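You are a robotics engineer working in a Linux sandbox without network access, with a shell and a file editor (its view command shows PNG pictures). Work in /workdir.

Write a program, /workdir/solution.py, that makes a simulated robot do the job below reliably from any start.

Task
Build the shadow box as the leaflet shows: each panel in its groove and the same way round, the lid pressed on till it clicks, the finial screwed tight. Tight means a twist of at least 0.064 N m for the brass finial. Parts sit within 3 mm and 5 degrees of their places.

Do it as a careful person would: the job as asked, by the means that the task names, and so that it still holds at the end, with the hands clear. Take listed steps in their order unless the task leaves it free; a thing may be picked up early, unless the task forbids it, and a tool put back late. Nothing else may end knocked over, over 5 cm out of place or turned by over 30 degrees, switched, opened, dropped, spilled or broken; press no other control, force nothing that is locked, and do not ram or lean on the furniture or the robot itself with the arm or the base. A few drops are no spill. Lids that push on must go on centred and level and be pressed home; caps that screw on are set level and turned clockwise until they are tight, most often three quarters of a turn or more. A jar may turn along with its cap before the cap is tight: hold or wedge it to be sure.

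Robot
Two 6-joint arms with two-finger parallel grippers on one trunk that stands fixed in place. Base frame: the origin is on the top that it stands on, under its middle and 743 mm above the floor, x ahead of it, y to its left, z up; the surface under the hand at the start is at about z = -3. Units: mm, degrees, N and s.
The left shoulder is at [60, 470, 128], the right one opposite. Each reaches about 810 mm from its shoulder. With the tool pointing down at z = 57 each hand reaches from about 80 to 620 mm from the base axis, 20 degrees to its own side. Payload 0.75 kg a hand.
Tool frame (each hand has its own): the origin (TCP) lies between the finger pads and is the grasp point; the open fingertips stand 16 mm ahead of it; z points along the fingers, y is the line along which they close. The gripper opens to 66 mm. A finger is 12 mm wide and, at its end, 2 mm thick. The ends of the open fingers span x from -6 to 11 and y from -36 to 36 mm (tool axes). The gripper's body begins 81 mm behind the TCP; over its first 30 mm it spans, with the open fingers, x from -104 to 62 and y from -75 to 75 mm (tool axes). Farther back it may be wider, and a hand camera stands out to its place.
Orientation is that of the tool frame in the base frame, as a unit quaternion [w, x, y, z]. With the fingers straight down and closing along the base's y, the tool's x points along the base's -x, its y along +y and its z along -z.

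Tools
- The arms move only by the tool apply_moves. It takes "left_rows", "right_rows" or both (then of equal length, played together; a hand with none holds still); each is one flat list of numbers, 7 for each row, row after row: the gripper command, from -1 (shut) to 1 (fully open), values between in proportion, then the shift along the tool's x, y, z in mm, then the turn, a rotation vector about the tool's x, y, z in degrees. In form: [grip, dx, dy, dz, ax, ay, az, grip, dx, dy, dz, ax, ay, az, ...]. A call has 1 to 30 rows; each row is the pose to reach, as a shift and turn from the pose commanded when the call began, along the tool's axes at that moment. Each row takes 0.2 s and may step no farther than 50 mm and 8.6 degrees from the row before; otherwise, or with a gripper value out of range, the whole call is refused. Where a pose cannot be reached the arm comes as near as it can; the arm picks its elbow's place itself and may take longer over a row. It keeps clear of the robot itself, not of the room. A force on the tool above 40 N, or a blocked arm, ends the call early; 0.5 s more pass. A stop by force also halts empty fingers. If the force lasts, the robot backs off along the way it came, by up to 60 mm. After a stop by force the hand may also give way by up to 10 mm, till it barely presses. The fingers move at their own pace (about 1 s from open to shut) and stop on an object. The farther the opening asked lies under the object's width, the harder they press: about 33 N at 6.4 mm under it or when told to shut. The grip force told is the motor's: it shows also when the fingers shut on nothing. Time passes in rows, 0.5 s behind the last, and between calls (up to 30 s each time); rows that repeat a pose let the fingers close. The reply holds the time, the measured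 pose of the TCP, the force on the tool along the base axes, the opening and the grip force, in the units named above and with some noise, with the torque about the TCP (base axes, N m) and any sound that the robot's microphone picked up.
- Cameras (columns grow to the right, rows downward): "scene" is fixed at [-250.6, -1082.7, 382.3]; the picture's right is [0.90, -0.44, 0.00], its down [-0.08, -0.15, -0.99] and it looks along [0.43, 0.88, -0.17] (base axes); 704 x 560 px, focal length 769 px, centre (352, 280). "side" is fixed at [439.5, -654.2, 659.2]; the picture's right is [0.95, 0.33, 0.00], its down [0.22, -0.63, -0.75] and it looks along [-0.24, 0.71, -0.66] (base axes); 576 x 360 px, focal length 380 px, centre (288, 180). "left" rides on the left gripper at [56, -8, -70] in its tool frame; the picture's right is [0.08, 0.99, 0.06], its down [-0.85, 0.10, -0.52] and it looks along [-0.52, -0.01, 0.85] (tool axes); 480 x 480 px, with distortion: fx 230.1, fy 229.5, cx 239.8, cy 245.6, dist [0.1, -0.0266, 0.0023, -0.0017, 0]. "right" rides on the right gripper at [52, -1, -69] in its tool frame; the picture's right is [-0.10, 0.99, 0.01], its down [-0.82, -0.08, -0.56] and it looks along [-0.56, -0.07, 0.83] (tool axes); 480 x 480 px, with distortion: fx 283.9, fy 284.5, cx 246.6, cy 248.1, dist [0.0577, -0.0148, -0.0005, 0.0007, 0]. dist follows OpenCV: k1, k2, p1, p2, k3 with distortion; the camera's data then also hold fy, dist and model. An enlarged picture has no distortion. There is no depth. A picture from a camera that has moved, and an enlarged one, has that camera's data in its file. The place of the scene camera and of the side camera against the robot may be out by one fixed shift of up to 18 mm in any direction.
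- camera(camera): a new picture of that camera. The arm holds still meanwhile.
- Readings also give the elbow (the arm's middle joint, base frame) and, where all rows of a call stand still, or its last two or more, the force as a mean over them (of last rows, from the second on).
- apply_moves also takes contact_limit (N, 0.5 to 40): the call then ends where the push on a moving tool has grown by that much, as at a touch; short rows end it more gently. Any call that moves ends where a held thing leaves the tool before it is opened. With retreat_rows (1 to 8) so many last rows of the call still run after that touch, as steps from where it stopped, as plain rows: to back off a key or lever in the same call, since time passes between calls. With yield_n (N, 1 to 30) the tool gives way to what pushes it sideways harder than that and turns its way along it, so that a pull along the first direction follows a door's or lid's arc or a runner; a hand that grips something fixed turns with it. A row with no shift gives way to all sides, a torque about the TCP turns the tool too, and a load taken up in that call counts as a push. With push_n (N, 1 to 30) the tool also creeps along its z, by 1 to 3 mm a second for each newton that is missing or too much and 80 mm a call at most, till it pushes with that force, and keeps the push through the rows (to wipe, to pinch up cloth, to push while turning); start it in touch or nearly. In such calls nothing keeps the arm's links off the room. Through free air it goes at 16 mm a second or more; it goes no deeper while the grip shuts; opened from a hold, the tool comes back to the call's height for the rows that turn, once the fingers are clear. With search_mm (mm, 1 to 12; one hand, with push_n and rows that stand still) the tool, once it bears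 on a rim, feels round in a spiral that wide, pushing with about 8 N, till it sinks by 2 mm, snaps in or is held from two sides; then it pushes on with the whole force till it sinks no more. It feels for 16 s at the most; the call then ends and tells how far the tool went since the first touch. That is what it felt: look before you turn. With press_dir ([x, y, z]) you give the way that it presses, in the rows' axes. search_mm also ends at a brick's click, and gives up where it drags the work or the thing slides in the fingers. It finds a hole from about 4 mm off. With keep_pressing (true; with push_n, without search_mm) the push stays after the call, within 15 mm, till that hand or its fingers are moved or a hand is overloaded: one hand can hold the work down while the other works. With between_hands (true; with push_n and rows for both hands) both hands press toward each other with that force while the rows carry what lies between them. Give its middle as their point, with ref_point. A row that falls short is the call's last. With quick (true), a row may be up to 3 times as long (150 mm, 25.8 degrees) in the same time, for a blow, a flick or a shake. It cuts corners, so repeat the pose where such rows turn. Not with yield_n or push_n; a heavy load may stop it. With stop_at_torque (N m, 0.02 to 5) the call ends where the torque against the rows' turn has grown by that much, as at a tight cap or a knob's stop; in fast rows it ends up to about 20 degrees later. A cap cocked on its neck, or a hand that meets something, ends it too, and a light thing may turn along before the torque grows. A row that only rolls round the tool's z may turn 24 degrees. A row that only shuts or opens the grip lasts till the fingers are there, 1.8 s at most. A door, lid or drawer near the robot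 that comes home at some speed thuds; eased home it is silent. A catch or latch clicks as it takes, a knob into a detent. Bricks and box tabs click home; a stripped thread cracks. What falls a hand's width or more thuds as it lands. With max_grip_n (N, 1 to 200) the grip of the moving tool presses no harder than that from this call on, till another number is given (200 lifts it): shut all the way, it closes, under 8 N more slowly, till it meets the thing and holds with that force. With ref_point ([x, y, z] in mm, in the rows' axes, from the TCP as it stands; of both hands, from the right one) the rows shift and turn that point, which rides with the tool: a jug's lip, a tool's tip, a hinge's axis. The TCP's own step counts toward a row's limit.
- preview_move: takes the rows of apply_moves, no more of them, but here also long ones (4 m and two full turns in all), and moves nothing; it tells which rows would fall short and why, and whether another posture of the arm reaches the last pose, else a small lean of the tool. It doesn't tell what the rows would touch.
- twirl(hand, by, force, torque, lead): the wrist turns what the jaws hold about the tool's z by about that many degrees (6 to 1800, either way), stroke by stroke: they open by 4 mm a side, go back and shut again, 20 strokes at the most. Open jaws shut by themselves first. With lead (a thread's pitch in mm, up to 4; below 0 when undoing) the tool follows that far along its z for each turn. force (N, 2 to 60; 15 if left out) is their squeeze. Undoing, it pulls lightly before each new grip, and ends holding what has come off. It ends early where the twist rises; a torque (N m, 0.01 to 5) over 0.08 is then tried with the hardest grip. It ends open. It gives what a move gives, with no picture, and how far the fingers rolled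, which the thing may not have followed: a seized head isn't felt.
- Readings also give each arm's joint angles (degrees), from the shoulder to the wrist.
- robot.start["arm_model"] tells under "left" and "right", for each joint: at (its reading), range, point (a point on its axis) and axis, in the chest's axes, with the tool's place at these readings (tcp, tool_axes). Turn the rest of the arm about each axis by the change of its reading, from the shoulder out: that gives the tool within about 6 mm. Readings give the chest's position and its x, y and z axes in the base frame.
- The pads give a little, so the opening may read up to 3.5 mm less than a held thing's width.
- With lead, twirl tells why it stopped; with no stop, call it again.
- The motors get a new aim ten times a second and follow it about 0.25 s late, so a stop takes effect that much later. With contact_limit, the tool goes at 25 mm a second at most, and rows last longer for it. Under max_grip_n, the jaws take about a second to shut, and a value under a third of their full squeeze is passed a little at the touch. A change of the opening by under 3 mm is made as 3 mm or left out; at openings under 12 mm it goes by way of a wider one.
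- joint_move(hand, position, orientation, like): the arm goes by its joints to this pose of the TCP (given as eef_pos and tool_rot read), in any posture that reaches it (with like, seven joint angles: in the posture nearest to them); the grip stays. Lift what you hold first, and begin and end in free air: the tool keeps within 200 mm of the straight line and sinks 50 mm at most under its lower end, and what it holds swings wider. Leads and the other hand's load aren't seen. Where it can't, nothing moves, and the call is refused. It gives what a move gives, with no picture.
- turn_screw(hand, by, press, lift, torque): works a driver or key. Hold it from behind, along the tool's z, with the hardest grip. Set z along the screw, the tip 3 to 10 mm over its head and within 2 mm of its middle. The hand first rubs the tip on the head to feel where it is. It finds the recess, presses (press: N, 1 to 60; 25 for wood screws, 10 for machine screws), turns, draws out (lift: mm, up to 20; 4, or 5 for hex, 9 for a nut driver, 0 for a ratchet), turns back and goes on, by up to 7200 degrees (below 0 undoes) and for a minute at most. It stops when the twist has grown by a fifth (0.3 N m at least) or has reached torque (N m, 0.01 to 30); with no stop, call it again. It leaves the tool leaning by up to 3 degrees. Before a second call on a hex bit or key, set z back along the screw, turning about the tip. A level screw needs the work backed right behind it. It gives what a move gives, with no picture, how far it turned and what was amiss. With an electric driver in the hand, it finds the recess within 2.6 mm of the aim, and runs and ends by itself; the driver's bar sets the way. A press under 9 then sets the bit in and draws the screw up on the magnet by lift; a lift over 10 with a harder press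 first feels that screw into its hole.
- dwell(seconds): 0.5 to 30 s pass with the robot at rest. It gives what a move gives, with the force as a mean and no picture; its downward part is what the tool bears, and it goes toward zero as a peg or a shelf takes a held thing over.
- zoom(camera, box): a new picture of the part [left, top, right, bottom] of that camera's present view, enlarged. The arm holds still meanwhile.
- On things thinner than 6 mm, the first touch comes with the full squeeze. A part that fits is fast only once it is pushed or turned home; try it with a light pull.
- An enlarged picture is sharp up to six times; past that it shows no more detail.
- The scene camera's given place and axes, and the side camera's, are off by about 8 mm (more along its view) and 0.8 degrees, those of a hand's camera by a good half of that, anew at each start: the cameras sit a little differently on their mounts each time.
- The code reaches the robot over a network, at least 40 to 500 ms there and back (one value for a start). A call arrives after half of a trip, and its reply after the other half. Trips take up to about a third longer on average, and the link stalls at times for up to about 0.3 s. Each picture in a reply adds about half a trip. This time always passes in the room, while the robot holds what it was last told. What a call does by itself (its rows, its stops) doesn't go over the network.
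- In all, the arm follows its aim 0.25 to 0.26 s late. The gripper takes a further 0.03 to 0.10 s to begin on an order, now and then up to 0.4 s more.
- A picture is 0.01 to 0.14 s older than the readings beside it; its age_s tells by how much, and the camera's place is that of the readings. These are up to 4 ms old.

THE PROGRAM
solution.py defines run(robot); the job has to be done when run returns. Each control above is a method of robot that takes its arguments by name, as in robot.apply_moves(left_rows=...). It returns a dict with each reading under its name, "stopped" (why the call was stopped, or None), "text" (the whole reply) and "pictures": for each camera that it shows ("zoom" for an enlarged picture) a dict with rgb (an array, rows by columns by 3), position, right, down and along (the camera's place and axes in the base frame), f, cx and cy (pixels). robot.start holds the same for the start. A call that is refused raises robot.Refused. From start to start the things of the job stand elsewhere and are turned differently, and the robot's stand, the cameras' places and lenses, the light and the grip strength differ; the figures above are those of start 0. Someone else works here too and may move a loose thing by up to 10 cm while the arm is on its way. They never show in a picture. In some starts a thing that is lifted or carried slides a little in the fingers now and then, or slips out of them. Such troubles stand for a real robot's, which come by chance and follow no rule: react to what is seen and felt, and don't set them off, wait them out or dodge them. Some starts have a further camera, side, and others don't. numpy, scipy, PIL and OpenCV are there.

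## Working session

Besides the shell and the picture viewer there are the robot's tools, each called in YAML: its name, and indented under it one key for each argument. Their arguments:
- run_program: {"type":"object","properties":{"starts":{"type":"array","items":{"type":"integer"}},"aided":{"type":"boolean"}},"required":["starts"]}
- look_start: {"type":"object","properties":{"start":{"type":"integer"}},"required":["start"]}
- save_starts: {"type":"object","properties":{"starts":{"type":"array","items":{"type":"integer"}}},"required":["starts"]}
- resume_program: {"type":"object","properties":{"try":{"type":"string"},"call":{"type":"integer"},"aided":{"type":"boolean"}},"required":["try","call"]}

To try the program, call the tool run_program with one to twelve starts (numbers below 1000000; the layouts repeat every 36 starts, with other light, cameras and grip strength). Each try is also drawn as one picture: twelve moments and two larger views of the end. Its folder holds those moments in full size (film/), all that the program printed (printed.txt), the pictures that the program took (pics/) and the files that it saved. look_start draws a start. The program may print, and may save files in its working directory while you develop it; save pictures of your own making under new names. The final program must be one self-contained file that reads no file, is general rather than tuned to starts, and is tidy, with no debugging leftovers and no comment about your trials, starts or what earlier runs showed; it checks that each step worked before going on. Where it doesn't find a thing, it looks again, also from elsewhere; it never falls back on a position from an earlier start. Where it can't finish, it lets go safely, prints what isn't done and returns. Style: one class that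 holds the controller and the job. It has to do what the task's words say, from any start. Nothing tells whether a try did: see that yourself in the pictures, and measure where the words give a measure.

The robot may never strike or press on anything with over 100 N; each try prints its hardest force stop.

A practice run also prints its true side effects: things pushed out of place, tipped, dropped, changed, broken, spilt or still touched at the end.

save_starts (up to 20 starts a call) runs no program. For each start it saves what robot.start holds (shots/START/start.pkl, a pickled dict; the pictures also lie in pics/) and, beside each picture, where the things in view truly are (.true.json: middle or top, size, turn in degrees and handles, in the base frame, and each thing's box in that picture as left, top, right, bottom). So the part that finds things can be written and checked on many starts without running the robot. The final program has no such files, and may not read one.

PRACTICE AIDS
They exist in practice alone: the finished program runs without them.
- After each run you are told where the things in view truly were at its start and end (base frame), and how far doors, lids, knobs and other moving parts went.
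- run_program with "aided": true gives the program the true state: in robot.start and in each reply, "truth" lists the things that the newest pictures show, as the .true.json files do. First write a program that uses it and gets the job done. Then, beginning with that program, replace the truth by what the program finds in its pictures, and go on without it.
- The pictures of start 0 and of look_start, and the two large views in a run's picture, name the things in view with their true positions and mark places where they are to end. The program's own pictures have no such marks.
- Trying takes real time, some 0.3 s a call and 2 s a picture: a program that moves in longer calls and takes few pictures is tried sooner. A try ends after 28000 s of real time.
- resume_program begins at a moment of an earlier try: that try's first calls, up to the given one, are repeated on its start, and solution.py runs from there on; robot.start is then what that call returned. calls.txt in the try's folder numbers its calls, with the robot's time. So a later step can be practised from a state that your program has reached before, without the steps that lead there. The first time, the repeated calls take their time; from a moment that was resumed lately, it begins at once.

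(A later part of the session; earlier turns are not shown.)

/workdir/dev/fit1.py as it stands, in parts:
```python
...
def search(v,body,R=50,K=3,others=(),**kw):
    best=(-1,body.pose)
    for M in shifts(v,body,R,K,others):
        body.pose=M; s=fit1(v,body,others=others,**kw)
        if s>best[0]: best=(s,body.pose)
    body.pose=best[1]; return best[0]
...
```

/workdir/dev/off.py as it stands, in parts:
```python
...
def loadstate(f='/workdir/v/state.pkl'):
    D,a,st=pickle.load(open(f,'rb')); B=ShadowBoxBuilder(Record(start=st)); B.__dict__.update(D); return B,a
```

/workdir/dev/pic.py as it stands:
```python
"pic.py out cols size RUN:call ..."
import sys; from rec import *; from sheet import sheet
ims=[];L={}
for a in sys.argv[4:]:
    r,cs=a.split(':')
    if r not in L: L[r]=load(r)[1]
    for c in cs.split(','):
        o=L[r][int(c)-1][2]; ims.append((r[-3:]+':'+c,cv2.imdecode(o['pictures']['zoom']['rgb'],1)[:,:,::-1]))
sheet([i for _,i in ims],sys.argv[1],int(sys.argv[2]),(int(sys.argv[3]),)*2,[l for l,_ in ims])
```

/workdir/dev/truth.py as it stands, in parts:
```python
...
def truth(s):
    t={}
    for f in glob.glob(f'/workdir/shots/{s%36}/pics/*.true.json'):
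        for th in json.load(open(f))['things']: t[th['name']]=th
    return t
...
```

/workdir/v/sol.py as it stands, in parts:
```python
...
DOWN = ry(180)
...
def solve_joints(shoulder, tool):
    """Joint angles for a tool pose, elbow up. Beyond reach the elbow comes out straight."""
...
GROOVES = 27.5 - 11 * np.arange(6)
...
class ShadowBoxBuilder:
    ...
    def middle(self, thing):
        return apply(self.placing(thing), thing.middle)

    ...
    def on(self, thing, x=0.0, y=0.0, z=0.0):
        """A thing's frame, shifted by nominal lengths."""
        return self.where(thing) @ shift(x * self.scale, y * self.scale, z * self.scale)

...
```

```bash
cd /workdir && cat src/c_vision.py; cat dev/ed.py dev/off.py dev/rec.py; cat v/f.py
```

```text
# ---------------------------------------------------------------------------------------- pictures


def colour_features(rgb):
    """Lightness, warmth and magenta, all logarithmic."""
    red, green, blue = cv2.split(np.log(cv2.GaussianBlur(rgb.astype(np.float32), (0, 0), 0.8) + 12))
    return cv2.merge([(red + green + blue) / 3, red - blue, (red + blue) / 2 - green])


def commonest_colour(features):
    colour = np.median(features, 0)
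    for radius in 0.2, 0.1, 0.05:
        distance = norm((features - colour) * [0.2, 1, 1], axis=1)
        colour = np.median(features[distance <= max(radius, distance.min())], 0)
    return colour


def likeness(features, paint):
    warmth, fall, magenta, spread, lightness, latitude = np.moveaxis(PAINTS[paint], -1, 0)
    light, warm, pink = np.moveaxis(features, -1, 0)
    hue = ((warm + fall * light - warmth) ** 2 + 2 * (pink - magenta) ** 2) / spread ** 2
    return np.exp(-0.5 * (hue + ((light - lightness) / latitude) ** 2))


def shrink(view, factor):
    features = cv2.resize(view.features, None, fx=1 / factor, fy=1 / factor, interpolation=cv2.INTER_AREA)
    return Record(**{**vars(view), 'features': features, 'f': view.f / factor, 'centre': (view.centre + 0.5) / factor - 0.5})


def project(view, points):
    """Pixels and depths of points."""
    local = (points - view.pose[:3, 3]) @ view.pose[:3, :3]
    return local[..., :2] / np.maximum(local[..., 2:], 1) * view.f + view.centre, local[..., 2]


def pick_out(view, image, points):
    """What an image of a view holds at rows of points."""
    return cv2.remap(image, project(view, points)[0].astype(np.float32), None, cv2.INTER_LINEAR)


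def sight_lines(view, pixels):
    return np.c_[(pixels - view.centre) / view.f, np.ones(len(pixels))] @ view.pose[:3, :3].T


def cast(view, pixels, bodies):
    """Depth, paint and upward slope of the first face of bodies (solids, placing) at each pixel."""
    depth, paint, upward = np.full(len(pixels), 1e4), np.full(len(pixels), -1), np.zeros(len(pixels))
    columns, rows = pixels.T.copy()
    for solids, placing in bodies:
        back = inv(placing)
        eye, lines = apply(back, view.pose[:3, 3]), sight_lines(view, pixels) @ back[:3, :3].T
        for part in solids:
            corners = project(view, apply(placing, part.corners))[0]
            (left, top), (right, bottom) = corners.min(0), corners.max(0)
            near = np.flatnonzero((columns > left) & (columns < right) & (rows > top) & (rows < bottom))
            if len(near):
                rate = part.planes[:, :3] @ lines[near].T + 1e-12
                reach = -(part.planes[:, :3] @ eye + part.planes[:, 3])[:, None] / rate
                entries = np.where(rate < 0, reach, 0)
                entry = entries.max(0)
                hit = (entry < np.where(rate > 0, reach, 1e4).min(0)) & (entry < depth[near])
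                depth[near[hit]], paint[near[hit]] = entry[hit], part.paint
                upward[near[hit]] = (part.planes[:, :3] @ placing[2, :3])[entries[:, hit].argmax(0)]
    return depth, paint, upward


def lay_out(view, placing, points, tangents):
    """Pixels, picture normals and depths of edge points."""
    pixels, depth = project(view, apply(placing, points))
    along = project(view, apply(placing, points + 0.1 * tangents))[0] - pixels + 1e-12
    return pixels, unit(along[:, ::-1] * [-1, 1]), depth


def visible_edges(view, solids, placing, others=(), spacing=4):
    """Points on a body's edges that should show: borders of a paint, and creases lit from above."""
    edges = np.vstack([part.edges for part in solids])
    ends, depth = project(view, apply(placing, edges))
    counts = np.minimum(norm(ends[:, 0] - ends[:, 1], axis=1) / spacing + 0.7, 300).astype(int) * (depth.min(1) > 15)
    edge = np.repeat(np.arange(len(edges)), counts)
    share = (np.arange(len(edge)) - (np.cumsum(counts) - counts)[edge] + 0.5) / counts[edge]
    run = edges[edge, 1] - edges[edge, 0]
    points, tangents = edges[edge, 0] + share[:, None] * run, unit(run)
    pixels, normals, depth = lay_out(view, placing, points, tangents)
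    keep = np.flatnonzero(((pixels > 3) & (pixels < len(view.features) - 4)).all(1))

    def beside(bodies, *offsets):
        found = cast(view, np.vstack([pixels[keep] + offset * normals[keep] for offset in offsets]), bodies)
        return [values.reshape(len(offsets), -1) for values in found]

    if others:
        keep = keep[beside(others, -3, 0, 3)[0].min(0) > depth[keep] - 4]
    first, paint, upward = beside([(solids, placing)], -1.5, 1.5, -0.05, 0.05)
    border = (paint[0] != paint[1]) & (paint[2] != paint[3])
    crease = (paint[0] == paint[1]) & (paint[0] != BRASS) & ((upward[1] - upward[0]) * (upward[3] - upward[2]) > 0.2)
    inward = np.sign(np.where(border, paint[1] - paint[0], upward[1] - upward[0]))
    shows = (border | crease) & (first[2:].min(0) > depth[keep] - 1)
    return Record(points=points[keep[shows]], tangents=tangents[keep[shows]] * inward[shows, None],
                  border=border[shows], paint=paint[:2].max(0)[shows])


def match_edges(view, edges, pixels, normals, spread):
    """For each edge point, the offset to the likeliest edge in the picture and that edge's merit."""
    reach = int(2.5 * spread) + 2
    across = pixels[:, None] + np.arange(-reach - 2, reach + 3)[:, None] * normals[:, None]
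    along = (normals[:, ::-1] * [1, -1])[:, None]
    profile = sum(cv2.remap(view.features, (across + step * along).astype(np.float32), None, cv2.INTER_LINEAR,
                            borderMode=cv2.BORDER_REPLICATE) for step in (-2, 0, 2)) / 3
    slope, alike = (profile[:, 3:-1] - profile[:, 1:-3]) / 2, likeness(profile, edges.paint[:, None])
    border, inside, outside = edges.border[:, None], alike[:, 4:], alike[:, :-4]
    contrast = np.where(border, np.sqrt(slope ** 2 @ [1, 2.25, 2.25]), np.maximum(slope[..., 0], 0))
    merit = contrast / (contrast + 0.03) * (contrast > 0.01)
    merit *= np.where(border, (0.15 + 0.85 * inside) * (1 - 0.75 * outside), 0.1 + 0.5 * inside)
    contrast *= np.exp(profile[:, 2:-2, 0])
    before, here, after = contrast[:, :-2], contrast[:, 1:-1], contrast[:, 2:]
    offset = np.arange(1 - reach, reach) + np.clip(
        0.5 * (before - after) / np.minimum(before - 2 * here + after, -1e-9), -0.5, 0.5)
    merit = np.where((here >= before) & (here > after), merit[:, 1:-1], 0)
    best = np.arange(len(merit)), (merit ** 2 * np.exp(-0.5 * (offset / spread) ** 2)).argmax(1)
    return offset[best], merit[best]


def fit_edges(view, solids, size, pose, expected, covariance, others, spreads):
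    """Moves a body's pose till its edges lie on those in the picture, narrowing the search by spreads (px)."""
    prior = inv(covariance)
    for count, spread in enumerate(spreads):
        placing = pose * [size, size, size, 1]
        if count % 4 == 0:
            edges = visible_edges(view, solids, placing, others)
        if len(edges.points) < 12:
            return Record(pose=pose, share=0.0, support=0.0, count=0)
        pixels, normals, depth = lay_out(view, placing, edges.points, edges.tangents)
        offset, merit = match_edges(view, edges, pixels, normals, spread)
        merit = merit * (edges.border | (spread < 4.5))
        gain = np.c_[normals * view.f, (normals * (view.centre - pixels)).sum(1)] / depth[:, None] @ view.pose[:3, :3].T
        jacobian = np.c_[gain, np.cross(edges.points @ placing[:3, :3].T, gain)]
        pull, step = prior @ twist(expected, pose), np.zeros(6)
        for _ in range(4):
            weight = merit / (spread * (1 + ((offset - jacobian @ step) / (0.8 * spread)) ** 2)) ** 2
            information = jacobian.T @ (jacobian * weight[:, None])
            step = np.linalg.solve(information + prior, jacobian.T @ (weight * offset) + pull)
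        pose, offset = nudge(pose, step), offset - jacobian @ step
    scatter = inv(information + np.diag([1e-4] * 3 + [1e-1] * 3))
    hits = np.minimum(merit / 0.25, 1) * (np.abs(offset) < 1.2)
    return Record(pose=pose, scatter=scatter, rest=scatter @ jacobian.T @ (weight * offset),
                  share=hits.mean(), support=(hits - 0.3).sum(), count=len(hits))


def paint_maps(view, solids):
    return {paint: cv2.GaussianBlur(likeness(view.features, paint), (0, 0), 2) for paint in {s.paint for s in solids}}


def best_shift(view, maps, solids, placing, reach, others=()):
    """The vote for, and the size of, the picture shift that best puts a body's borders on those of its paints."""
    edges = visible_edges(view, solids, placing, others, spacing=8)
    pixels, normals, _ = lay_out(view, placing, edges.points, edges.tangents)
    steps = np.arange(-reach, reach + 1, 2 + reach // 30)
    votes = np.zeros((len(steps), len(steps)))
    for paint, side in itertools.product(maps, (1, -1)):
        probes = (pixels + 4 * side * normals + 0.5)[edges.border & (edges.paint == paint)].astype(int)
        columns, rows = np.clip(probes.T[..., None] + steps, 0, len(view.features) - 1)
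        votes += side * maps[paint][rows[:, None], columns[..., None]].sum(0)
    return votes.max(), steps[list(np.unravel_index(votes.argmax(), votes.shape))]


import glob,re
def rep(a,b,n=1):
    hit=[f for f in glob.glob('/workdir/src/*.py') if a in open(f).read()]
    assert len(hit)>=1,('missing',a[:80])
    c=sum(open(f).read().count(a) for f in hit); assert n==0 or c==n,('count',c,a[:80])
    for f in hit: s=open(f).read(); open(f,'w').write(s.replace(a,b))
def fn(name,new):
    "replace a def (top level or method) by new text"
    for f in sorted(glob.glob('/workdir/src/[a-y]*.py')):
        s=open(f).read(); m=re.search(r'^( {0,4})def '+name+r'\(.*\n(?:(?:\1 .*)?\n)*',s,re.M)
        if m:
            old=m.group(0); tail=old[len(old.rstrip('\n')):]
            open(f,'w').write(s.replace(old,new.strip('\n')+tail if new else '')); return
    raise Exception('missing '+name)
import sys,glob,pickle,time; sys.path[:0]=['/workdir/dev','/workdir']
src=''.join(open(f).read() for f in sorted(glob.glob('/workdir/src/[a-y]_*.py'))); open('/workdir/v/sol.py','w').write(src)
exec(compile(src,'/workdir/v/sol.py','exec'))
from truth import truth; from sheet import sheet
np.set_printoptions(suppress=True,precision=2,linewidth=200)
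def tscale(s):
    t=truth(s); return np.sum([t[n]['size'] for n in('grooved case','gabled lid','slotted board')])/(176+92+114.55+165.2+80.2+53+190+210+16)
def tpose(t): return shift(*t['centre'][:2],t['foot_top_z'][0])@rz(t['yaw'])
def load7(s):
    L=pickle.load(open(f'/workdir/runs/007_start{s}/log.pkl','rb')); B=ShadowBoxBuilder(Record(start=L[0]['r'])); V=[]
    for e in L:
        if 'zoom' in e['r'].get('pictures',{}):
            B.readings=e['last']; p=e['r']['pictures']['zoom']; v=B.make_view(B.arms[e['h']=='right'],p); v.tag=e['tag']; v.rgb=p['rgb']; V.append(v)
    for a in B.arms: a.tone=commonest_colour(np.vstack([v.features[:180:4,::4].reshape(-1,3) for v in V if v.tag=='survey' and v.arm is a]))
    for v in V: B.balance(v)
    return B,V
def draw(B,v,things,poses=None,z=1):
    v.pose=B.posture(v.arm,v.read).camera
    im=cv2.resize(v.rgb[:,:,::-1],None,fx=z,fy=z,interpolation=cv2.INTER_CUBIC).copy()
    for i,t in enumerate(things):
        P=B.placing(t,poses[i] if poses else B.expectation(v.arm,v.read,t.spot)[0])
        c=visible_edges(v,t.solids,P,B.screens(v,t),5); u=project(v,apply(P,c.points))[0]
        for p,bd in zip((u+.5)*z-.5,c.border): cv2.circle(im,tuple((p*8).astype(int).tolist()),7,(255,0,255) if bd else (255,0,0),-1,cv2.LINE_AA,3)
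    return im
def loadcal(s):
    B,V=load7(s); B.unknowns,B.covariance,B.spots,B.sightings,B.arms,B.case.spot=pickle.load(open(f'/workdir/v/cal{s}.pkl','rb'))
    for v in V: v.arm=B.arms[v.arm.name=='right']
    return B,V,[v for v in V if v.tag=='survey'],truth(s)
def loadcal(s):
    B,V=load7(s); D=pickle.load(open(f'/workdir/v/cal{s}.pkl','rb'))
    for k in 'unknowns covariance spots sightings arms'.split(): setattr(B,k,D[k])
    for a,b in zip(B.things,D['things']): a.spot=b.spot
    for v in V: v.arm=B.arms[v.arm.name=='right']
    return B,V,[v for v in V if v.tag=='survey'],truth(s)
def observe(B,v,th,pose=None):
    e,v.pose,J=B.expectation(v.arm,v.read,th.spot)
    return Record(v=Record(**v.__dict__),pose=e if pose is None else pose,exp=e,cov=J@B.uncertainty(th.spot)@J.T+np.diag([.05]*3+[2e-6]*3),others=B.screens(v,th),size=B.size(th))
def fit_dims(fn,par,free,obs,sigs,pr=.05):
    for sig in sigs:
        H=np.eye(len(free))*pr; g=np.zeros(len(free)); keep=[]; hits=[]
        S=fn(Record(**par)); dS=[fn(Record(**{**par,f:par[f]+.01})) for f in free]
        E=np.vstack([p.edges for p in S]); idx=[[np.abs(p.edges[:,:,None]-p.corners).sum(-1).argmin(-1)] for p in S]
        dE=[(np.vstack([p.corners[i[0]] for p,i in zip(D,idx)])-E)*100 for D in dS]
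        for o in obs:
            v=o.v; P=o.pose*[o.size,o.size,o.size,1]; c=visible_edges(v,S,P,o.others,3)
            if len(c.points)<12: continue
            run=E[:,1]-E[:,0]; tt=np.clip(((c.points[:,None]-E[:,0])*run).sum(-1)/(run**2).sum(-1),0,1); k=norm(E[:,0]+tt[...,None]*run-c.points[:,None],axis=-1).argmin(1); tt=tt[np.arange(len(k)),k][:,None]
            u,n,z=lay_out(v,P,c.points,c.tangents); off,m=match_edges(v,c,u,n,sig)
            gain=np.c_[n*v.f,(n*(v.centre-u)).sum(1)]/z[:,None]@v.pose[:3,:3].T
            Jp=np.c_[gain,np.cross(c.points@P[:3,:3].T,gain)]; Jd=np.array([(gain*((d[k,0]*(1-tt)+d[k,1]*tt)@P[:3,:3].T)).sum(1) for d in dE]).T
            w=m/(1+(off/(sig*1.2))**2)**2*.5; A=inv(Jp.T@(Jp*w[:,None])+inv(o.cov)); b=Jp.T@(w*off)+inv(o.cov)@twist(o.exp,o.pose); C=Jd.T@(Jp*w[:,None])
            H+=Jd.T@(Jd*w[:,None])-C@A@C.T; g+=Jd.T@(w*off)-C@A@b; keep.append((o,A,b,C)); hits.append((np.minimum(m/.25,1)*(abs(off)<1.2)).mean())
        d=np.linalg.solve(H,g)
        for f,x in zip(free,d): par[f]+=x
        for o,A,b,C in keep: o.pose=nudge(o.pose,A@(b-C.T@d))
    print(', '.join(f'{k}={x:.2f}' for k,x in par.items()),'share',np.percentile(hits,[0,10,50,100])); return par
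def loadstate(f='/workdir/v/state.pkl'):
    D,a,st=pickle.load(open(f,'rb')); B=ShadowBoxBuilder(Record(start=st)); B.__dict__.update(D); return B,a
"joint command vs reading for each move of a recorded run"
import sys,glob,pickle; sys.path[:0]=['/workdir/dev','/workdir']
exec(open('/workdir/src/a_geometry.py').read())
np.set_printoptions(suppress=True,precision=2,linewidth=220)
def load(run):
    f=open(glob.glob(f'/workdir/runs/{run}')[0]+'/rec.pkl','rb'); st=pickle.load(f); R=[]
    try:
        while 1: R.append(pickle.load(f))
    except EOFError: return st,[r for r in R if not isinstance(r[2],str)]
def pose(p,q):
    T=shift(*p); T[:3,:3]=Rotation.from_quat(np.roll(q,-1)).as_matrix(); return T
def rd(o,a): return pose(o[a+'_eef_pos'],o[a+'_tool_rot'])
SH={a:np.array([60.3,470*s,128.1]) for a,s in SIDES.items()}
def moves(run):
    st,R=load(run); C={a:rd(st,a) for a in SIDES}; out=[]; last=st
    for n,(nm,k,o) in enumerate(R,1):
        for a in SIDES:
            if nm=='joint_move' and k['hand']==a: C[a]=pose(k['position'],k['orientation'])
            if a+'_rows' in k:
                r=np.reshape(k[a+'_rows'],(-1,7)); S=shift(*r[:,1:4].T); S[:,:3,:3]=Rotation.from_rotvec(r[:,4:],degrees=True).as_matrix()
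                P=C[a]@S; q=solve_joints(SH[a],rd(o,a))
                out.append(Record(n=n,a=a,c0=solve_joints(SH[a],C[a]),path=solve_joints(SH[a],P),q0=solve_joints(SH[a],rd(last,a)),q=q,tau=weight_torques(links(SH[a],q)),o=o,k=k,T=rd(o,a),C=P[-1])); C[a]=P[-1]
        if nm!='zoom': last=o
    return out
if __name__=='__main__':
    for m in moves(sys.argv[1]):
        if int(sys.argv[2])<=m.n<=int(sys.argv[3]): print(m.n,m.a[0],len(m.path),'dc',m.path[-1]-m.c0,'c-q',m.path[-1]-m.q,'F',np.array(m.o[m.a+'_wrist_force']))
from off import *
cv2.setNumThreads(1)
def data():
    for f in sorted(glob.glob('/workdir/runs/040_*/drop*.pkl')):
        if len(sys.argv)>1 and not any(a in f[-15:-12]+"_"+f[-7:-4] or a=="clear" and f==sorted(glob.glob(f[:-7]+"*"))[-1] for a in sys.argv[1:]): continue
        B,(p,V,at)=loadstate(f)
        for v in V: v.features=v.features.astype(np.float32)
        yield f[-15:-12]+'_'+f[-7:-4]+' '+p.name[:5],B,p,V,at,np.array(B.truth[p.name]['centre'])
def crop(B,p,V,c,pose):
    best=max(V,key=lambda v:cast(v,project(v,c+np.random.default_rng(0).normal(size=(99,3))*30)[0],B.screens(v,p)[:1])[0].mean()-50*max(0,np.abs(project(v,c)[0]-240).max()-180))
    u=project(best,c)[0]; r=best.f*.33; im=cv2.getRectSubPix(best.rgb[:,:,::-1].copy(),(int(2*r),)*2,tuple(u)); k=200/len(im); im=cv2.resize(im,(200,200))
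    if pose is None: return im
    q=((project(best,apply(B.placing(p,pose),box(both(70),[0],(0,-100))[[0,2,3,1]]))[0]-u)*k+99.5)
    cv2.polylines(im,[(q*8).astype(np.int32)],True,(255,0,255),1,cv2.LINE_AA,3); cv2.circle(im,tuple(q[0].astype(int).tolist()),3,(0,255,0),-1);cv2.circle(im,tuple(q[1].astype(int).tolist()),3,(255,255,0),-1)
    return im
if __name__=='__main__':
    ims=[];L=[];found=pickle.load(open("v/found.pkl","rb"))
    for name,B,p,V,at,c in data():
        for q in B.panels:
            if (name[:3],q.name) in found and not q.spot and q is not p: B.suppose(q,found[name[:3],q.name],1,1)
        t=time.time(); ok=B.locate_panel(p,V); P=B.where(p) if ok else None
        d=norm(B.middle(p)-c) if ok else 999
        if d<9: found[name[:3],p.name]=P
        if d>4 or abs(lean(P)-B.truth[p.name]['tilt'])>4:
            print(name,f'{time.time()-t:.1f}s',round(d),ok and lean(P).round(),B.truth[p.name]['tilt'],flush=True)
            ims.append(crop(B,p,V,c,P)); L.append(name)
    sheet(ims,'v/a.png',7,(200,200),L); pickle.dump(found,open('v/found.pkl','wb'))
```

```bash
cd /workdir && for a in 169:333 171:392 173:836 173:1339 178:698 178:926; do r=${a%:*}; n=${a#*:}; grep "^\[$n " runs/042_start$r/log.txt | grep -E "clear|located" | cut -c1-130; done
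```

```text
[333 t745]   see 329 r clear pane 0.98 56 [-0. -0.  0.  0. -0.  0.] misfit 0.00
[333 t745]   see 325 r clear pane 0.91 54 [ 1.3 -0.4 -2.   0.5 -0.1  0.3] misfit 0.08
[333 t745]   see 333 r clear pane 0.92 43 [ 0.2 -0.  -0.3  0.1  0.   0. ] misfit 0.48
[333 t745] located [ 325.6 -195.8   58.7] 168.00 true [369.0, 303.0, 53.0] 0
[392 t968]   see 387 r clear pane 0.82 149 [ 0.1  0.  -0.1 -0.2 -0.2 -0.1] misfit 0.18
[392 t968]   MISS 384 r clear pane 0.32 147 [0. 0. 0. 0. 0. 0.]
[392 t968]   MISS 392 r clear pane 0.37 139 [0. 0. 0. 0. 0. 0.]
[392 t968] located [ 393.2 -217.    39.3] 27.08 true [261.0, -245.0, 46.0] 0
[836 t2200]   see 830 r clear pane 0.74 175 [ 0.2  0.1  0.4 -0.9 -0.   0. ] misfit 0.89
[836 t2200]   see 833 r clear pane 0.92 133 [-2.  -1.  -3.8 -4.  -0.5  0.3] misfit 3.27
[836 t2200]   see 836 r clear pane 0.88 145 [-0.1 -0.8 -6.   0.8 -1.1  0.1] misfit 4.68
[836 t2200] located [156.  -28.4  62. ] 0.34 true [201.0, 141.0, 8.0] 90
[1339 t3516]   see 1336 r clear pane 0.91 199 [ 1.7 -4.6 -2.3 -3.1 -1.6  0.2] misfit 1.01
[1339 t3516]   see 1339 r clear pane 0.99 101 [-7.   4.6 -8.9 -1.2 -0.9 -0.4] misfit 1.56
[1339 t3516]   see 1331 r clear pane 0.89 173 [-0.  -0.   0.  -0.5 -0.   0. ] misfit 1.55
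[1339 t3516] located [161.4 -28.8  62. ] 0.28 true [207.0, 133.0, 7.0] 90
[698 t1681]   see 698 r clear pane 0.68 210 [ 0.1 -0.2  0.2  0.9 -0.  -0. ] misfit 0.25
[698 t1681]   see 692 r clear pane 0.69 192 [ -2.8   8.  -10.5  -1.4   0.1  -0. ] misfit 6.87
[698 t1681]   see 695 r clear pane 0.96 184 [-0.2 -0.1 -0.   3.9  0.1  0.1] misfit 5.65
[698 t1681] located [191.7 -17.6  64.7] 0.23 true [279.0, 43.0, 49.0] 12
[926 t2228]   see 919 r clear pane 0.81 222 [ 0.1 -0.4  0.7  0.5  0.3  0.2] misfit 0.88
[926 t2228]   see 922 r clear pane 0.62 195 [ 0.3 -1.1  1.7  0.6 -1.8 -1.2] misfit 0.13
[926 t2228]   MISS 926 r clear pane 0.04 202 [0. 0. 0. 0. 0. 0.]
[926 t2228] located [199.9 -36.8  92.4] 0.00 true [310.0, 81.0, 9.0] 98
```

```bash
cd /workdir && ./py dev/pic.py v/a.png 4 330 042_start169:329,333 042_start171:387,384 042_start173:830,833 042_start178:695,919
```

```text
(no output)
```

View /workdir/v/a.png

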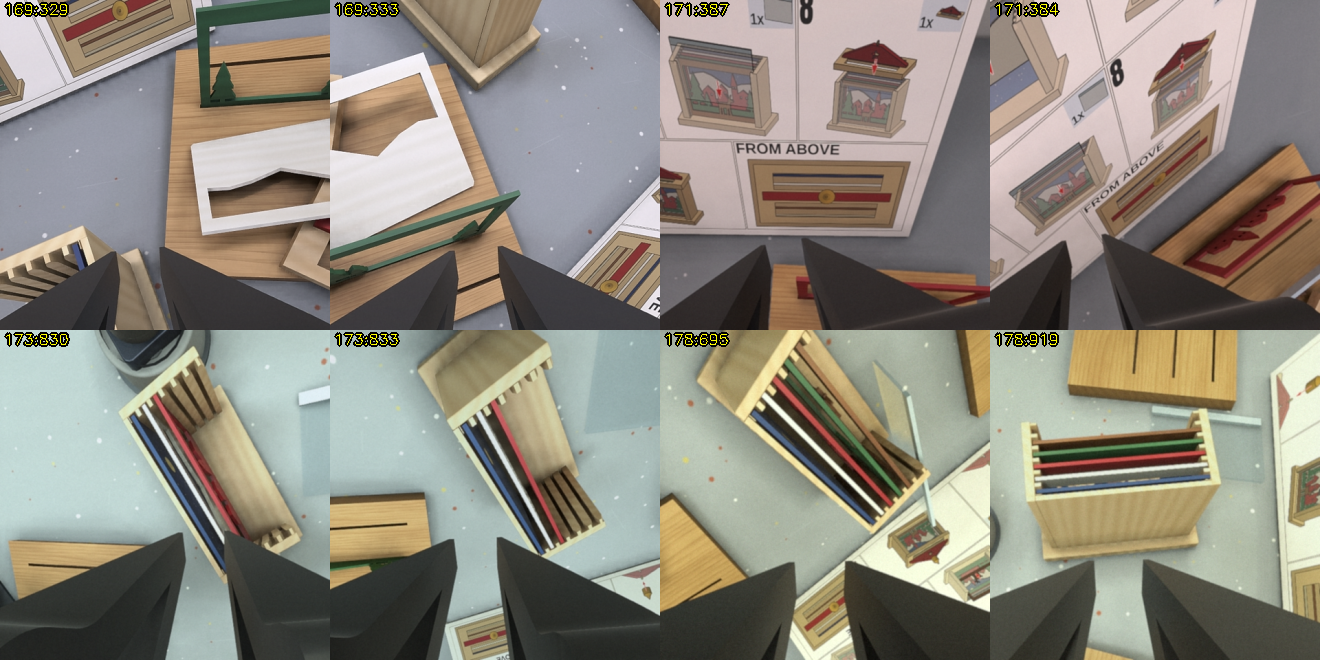

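```bash
cd /workdir && cat > v/h2.py <<'E'
import glob,re,numpy as np,sys
good=[];bad=[]
for f in sorted(glob.glob(f'/workdir/runs/042_*/log.txt')):
    sh=[]
    for l in open(f):
        m=re.search(r'^\[(\d+).*(see|MISS) \d+ . (\w+) pane\w* ([\d.]+) (\d+)',l)
        if m: sh=[s for s in sh if s[0]==m[1]]+[(m[1],m[3],float(m[4]),int(m[5]))]
        m=re.search(r'located \[(.*?)\] ([\d.]+) true \[(.*)\] (\d+)',l)
        if m:
            d=np.linalg.norm(np.array(m[1].split(),float)-np.array(m[3].split(','),float))
            (bad if d>9 else good).append((round(sum((s[2]-.5)*s[3] for s in sh)),sh[0][1][:2]))
print(sorted(good)); print(sorted(bad))
from off import *
L=[]
for s in range(36):
    t=truth(s); k=[n for n in t if 'leaf' in n or 'instr' in n]; L.append(t[k[0]]['centre'][:2]+[t[k[0]]['yaw']])
print(np.min(L,0),np.max(L,0))
E=[]
for d in sorted(glob.glob('runs/030_*')+glob.glob('runs/042_*')):
    fs=sorted(glob.glob(d+'/state*.pkl'),key=lambda f:int(f.split('state')[-1][:-4]))
    B,_=loadstate(fs[1] if len(fs)>1 else fs[0])
    try: E.append(min(solve_joints(B.arms[int(B.middle(p)[1]<0)].shoulder,B.on(B.case,0,g,242)@DOWN)[2] for p,g in zip(B.panels,GROOVES)).round())
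    except Exception as e: pass
print(np.sort(E))
E
./py v/h2.py
```

```text
[(73, 'cl'), (125, 'cl'), (141, 'cl'), (156, 'cl'), (169, 'cl'), (183, 'sk'), (198, 'cl'), (204, 'cl'), (215, 'cl'), (220, 'sk'), (226, 'sk'), (226, 'sk'), (230, 'sk'), (245, 'sk'), (245, 'sk'), (248, 'sk'), (258, 'sk'), (262, 'hi'), (265, 'sk'), (280, 'sk'), (287, 'fo'), (289, 'sk'), (291, 'fo'), (304, 'sk'), (308, 'sk'), (309, 'sk'), (312, 'sk'), (335, 'vi'), (340, 'vi'), (345, 'sk'), (348, 'hi'), (352, 'fo'), (378, 'st'), (394, 'st'), (411, 'fo'), (426, 'vi'), (428, 'fo'), (442, 'st'), (450, 'fo'), (465, 'vi'), (484, 'vi'), (510, 'fo'), (519, 'st'), (547, 'st'), (658, 'fo'), (676, 'fo')]
[(-153, 'st'), (-37, 'hi'), (-21, 'hi'), (-17, 'cl'), (-1, 'cl'), (3, 'cl'), (33, 'cl'), (35, 'cl'), (42, 'hi'), (56, 'cl'), (67, 'cl'), (67, 'hi'), (77, 'cl'), (88, 'cl'), (90, 'hi'), (108, 'cl'), (126, 'cl'), (151, 'cl'), (153, 'cl'), (159, 'cl'), (167, 'cl'), (199, 'cl')]
[ 403. -167. -106.] [610. 167. -78.]
[11. 29. 33. 35. 37. 37. 37. 37. 37. 38. 40. 40. 40. 41. 41. 42. 42. 43. 43. 44. 45. 45. 46. 46.]
```

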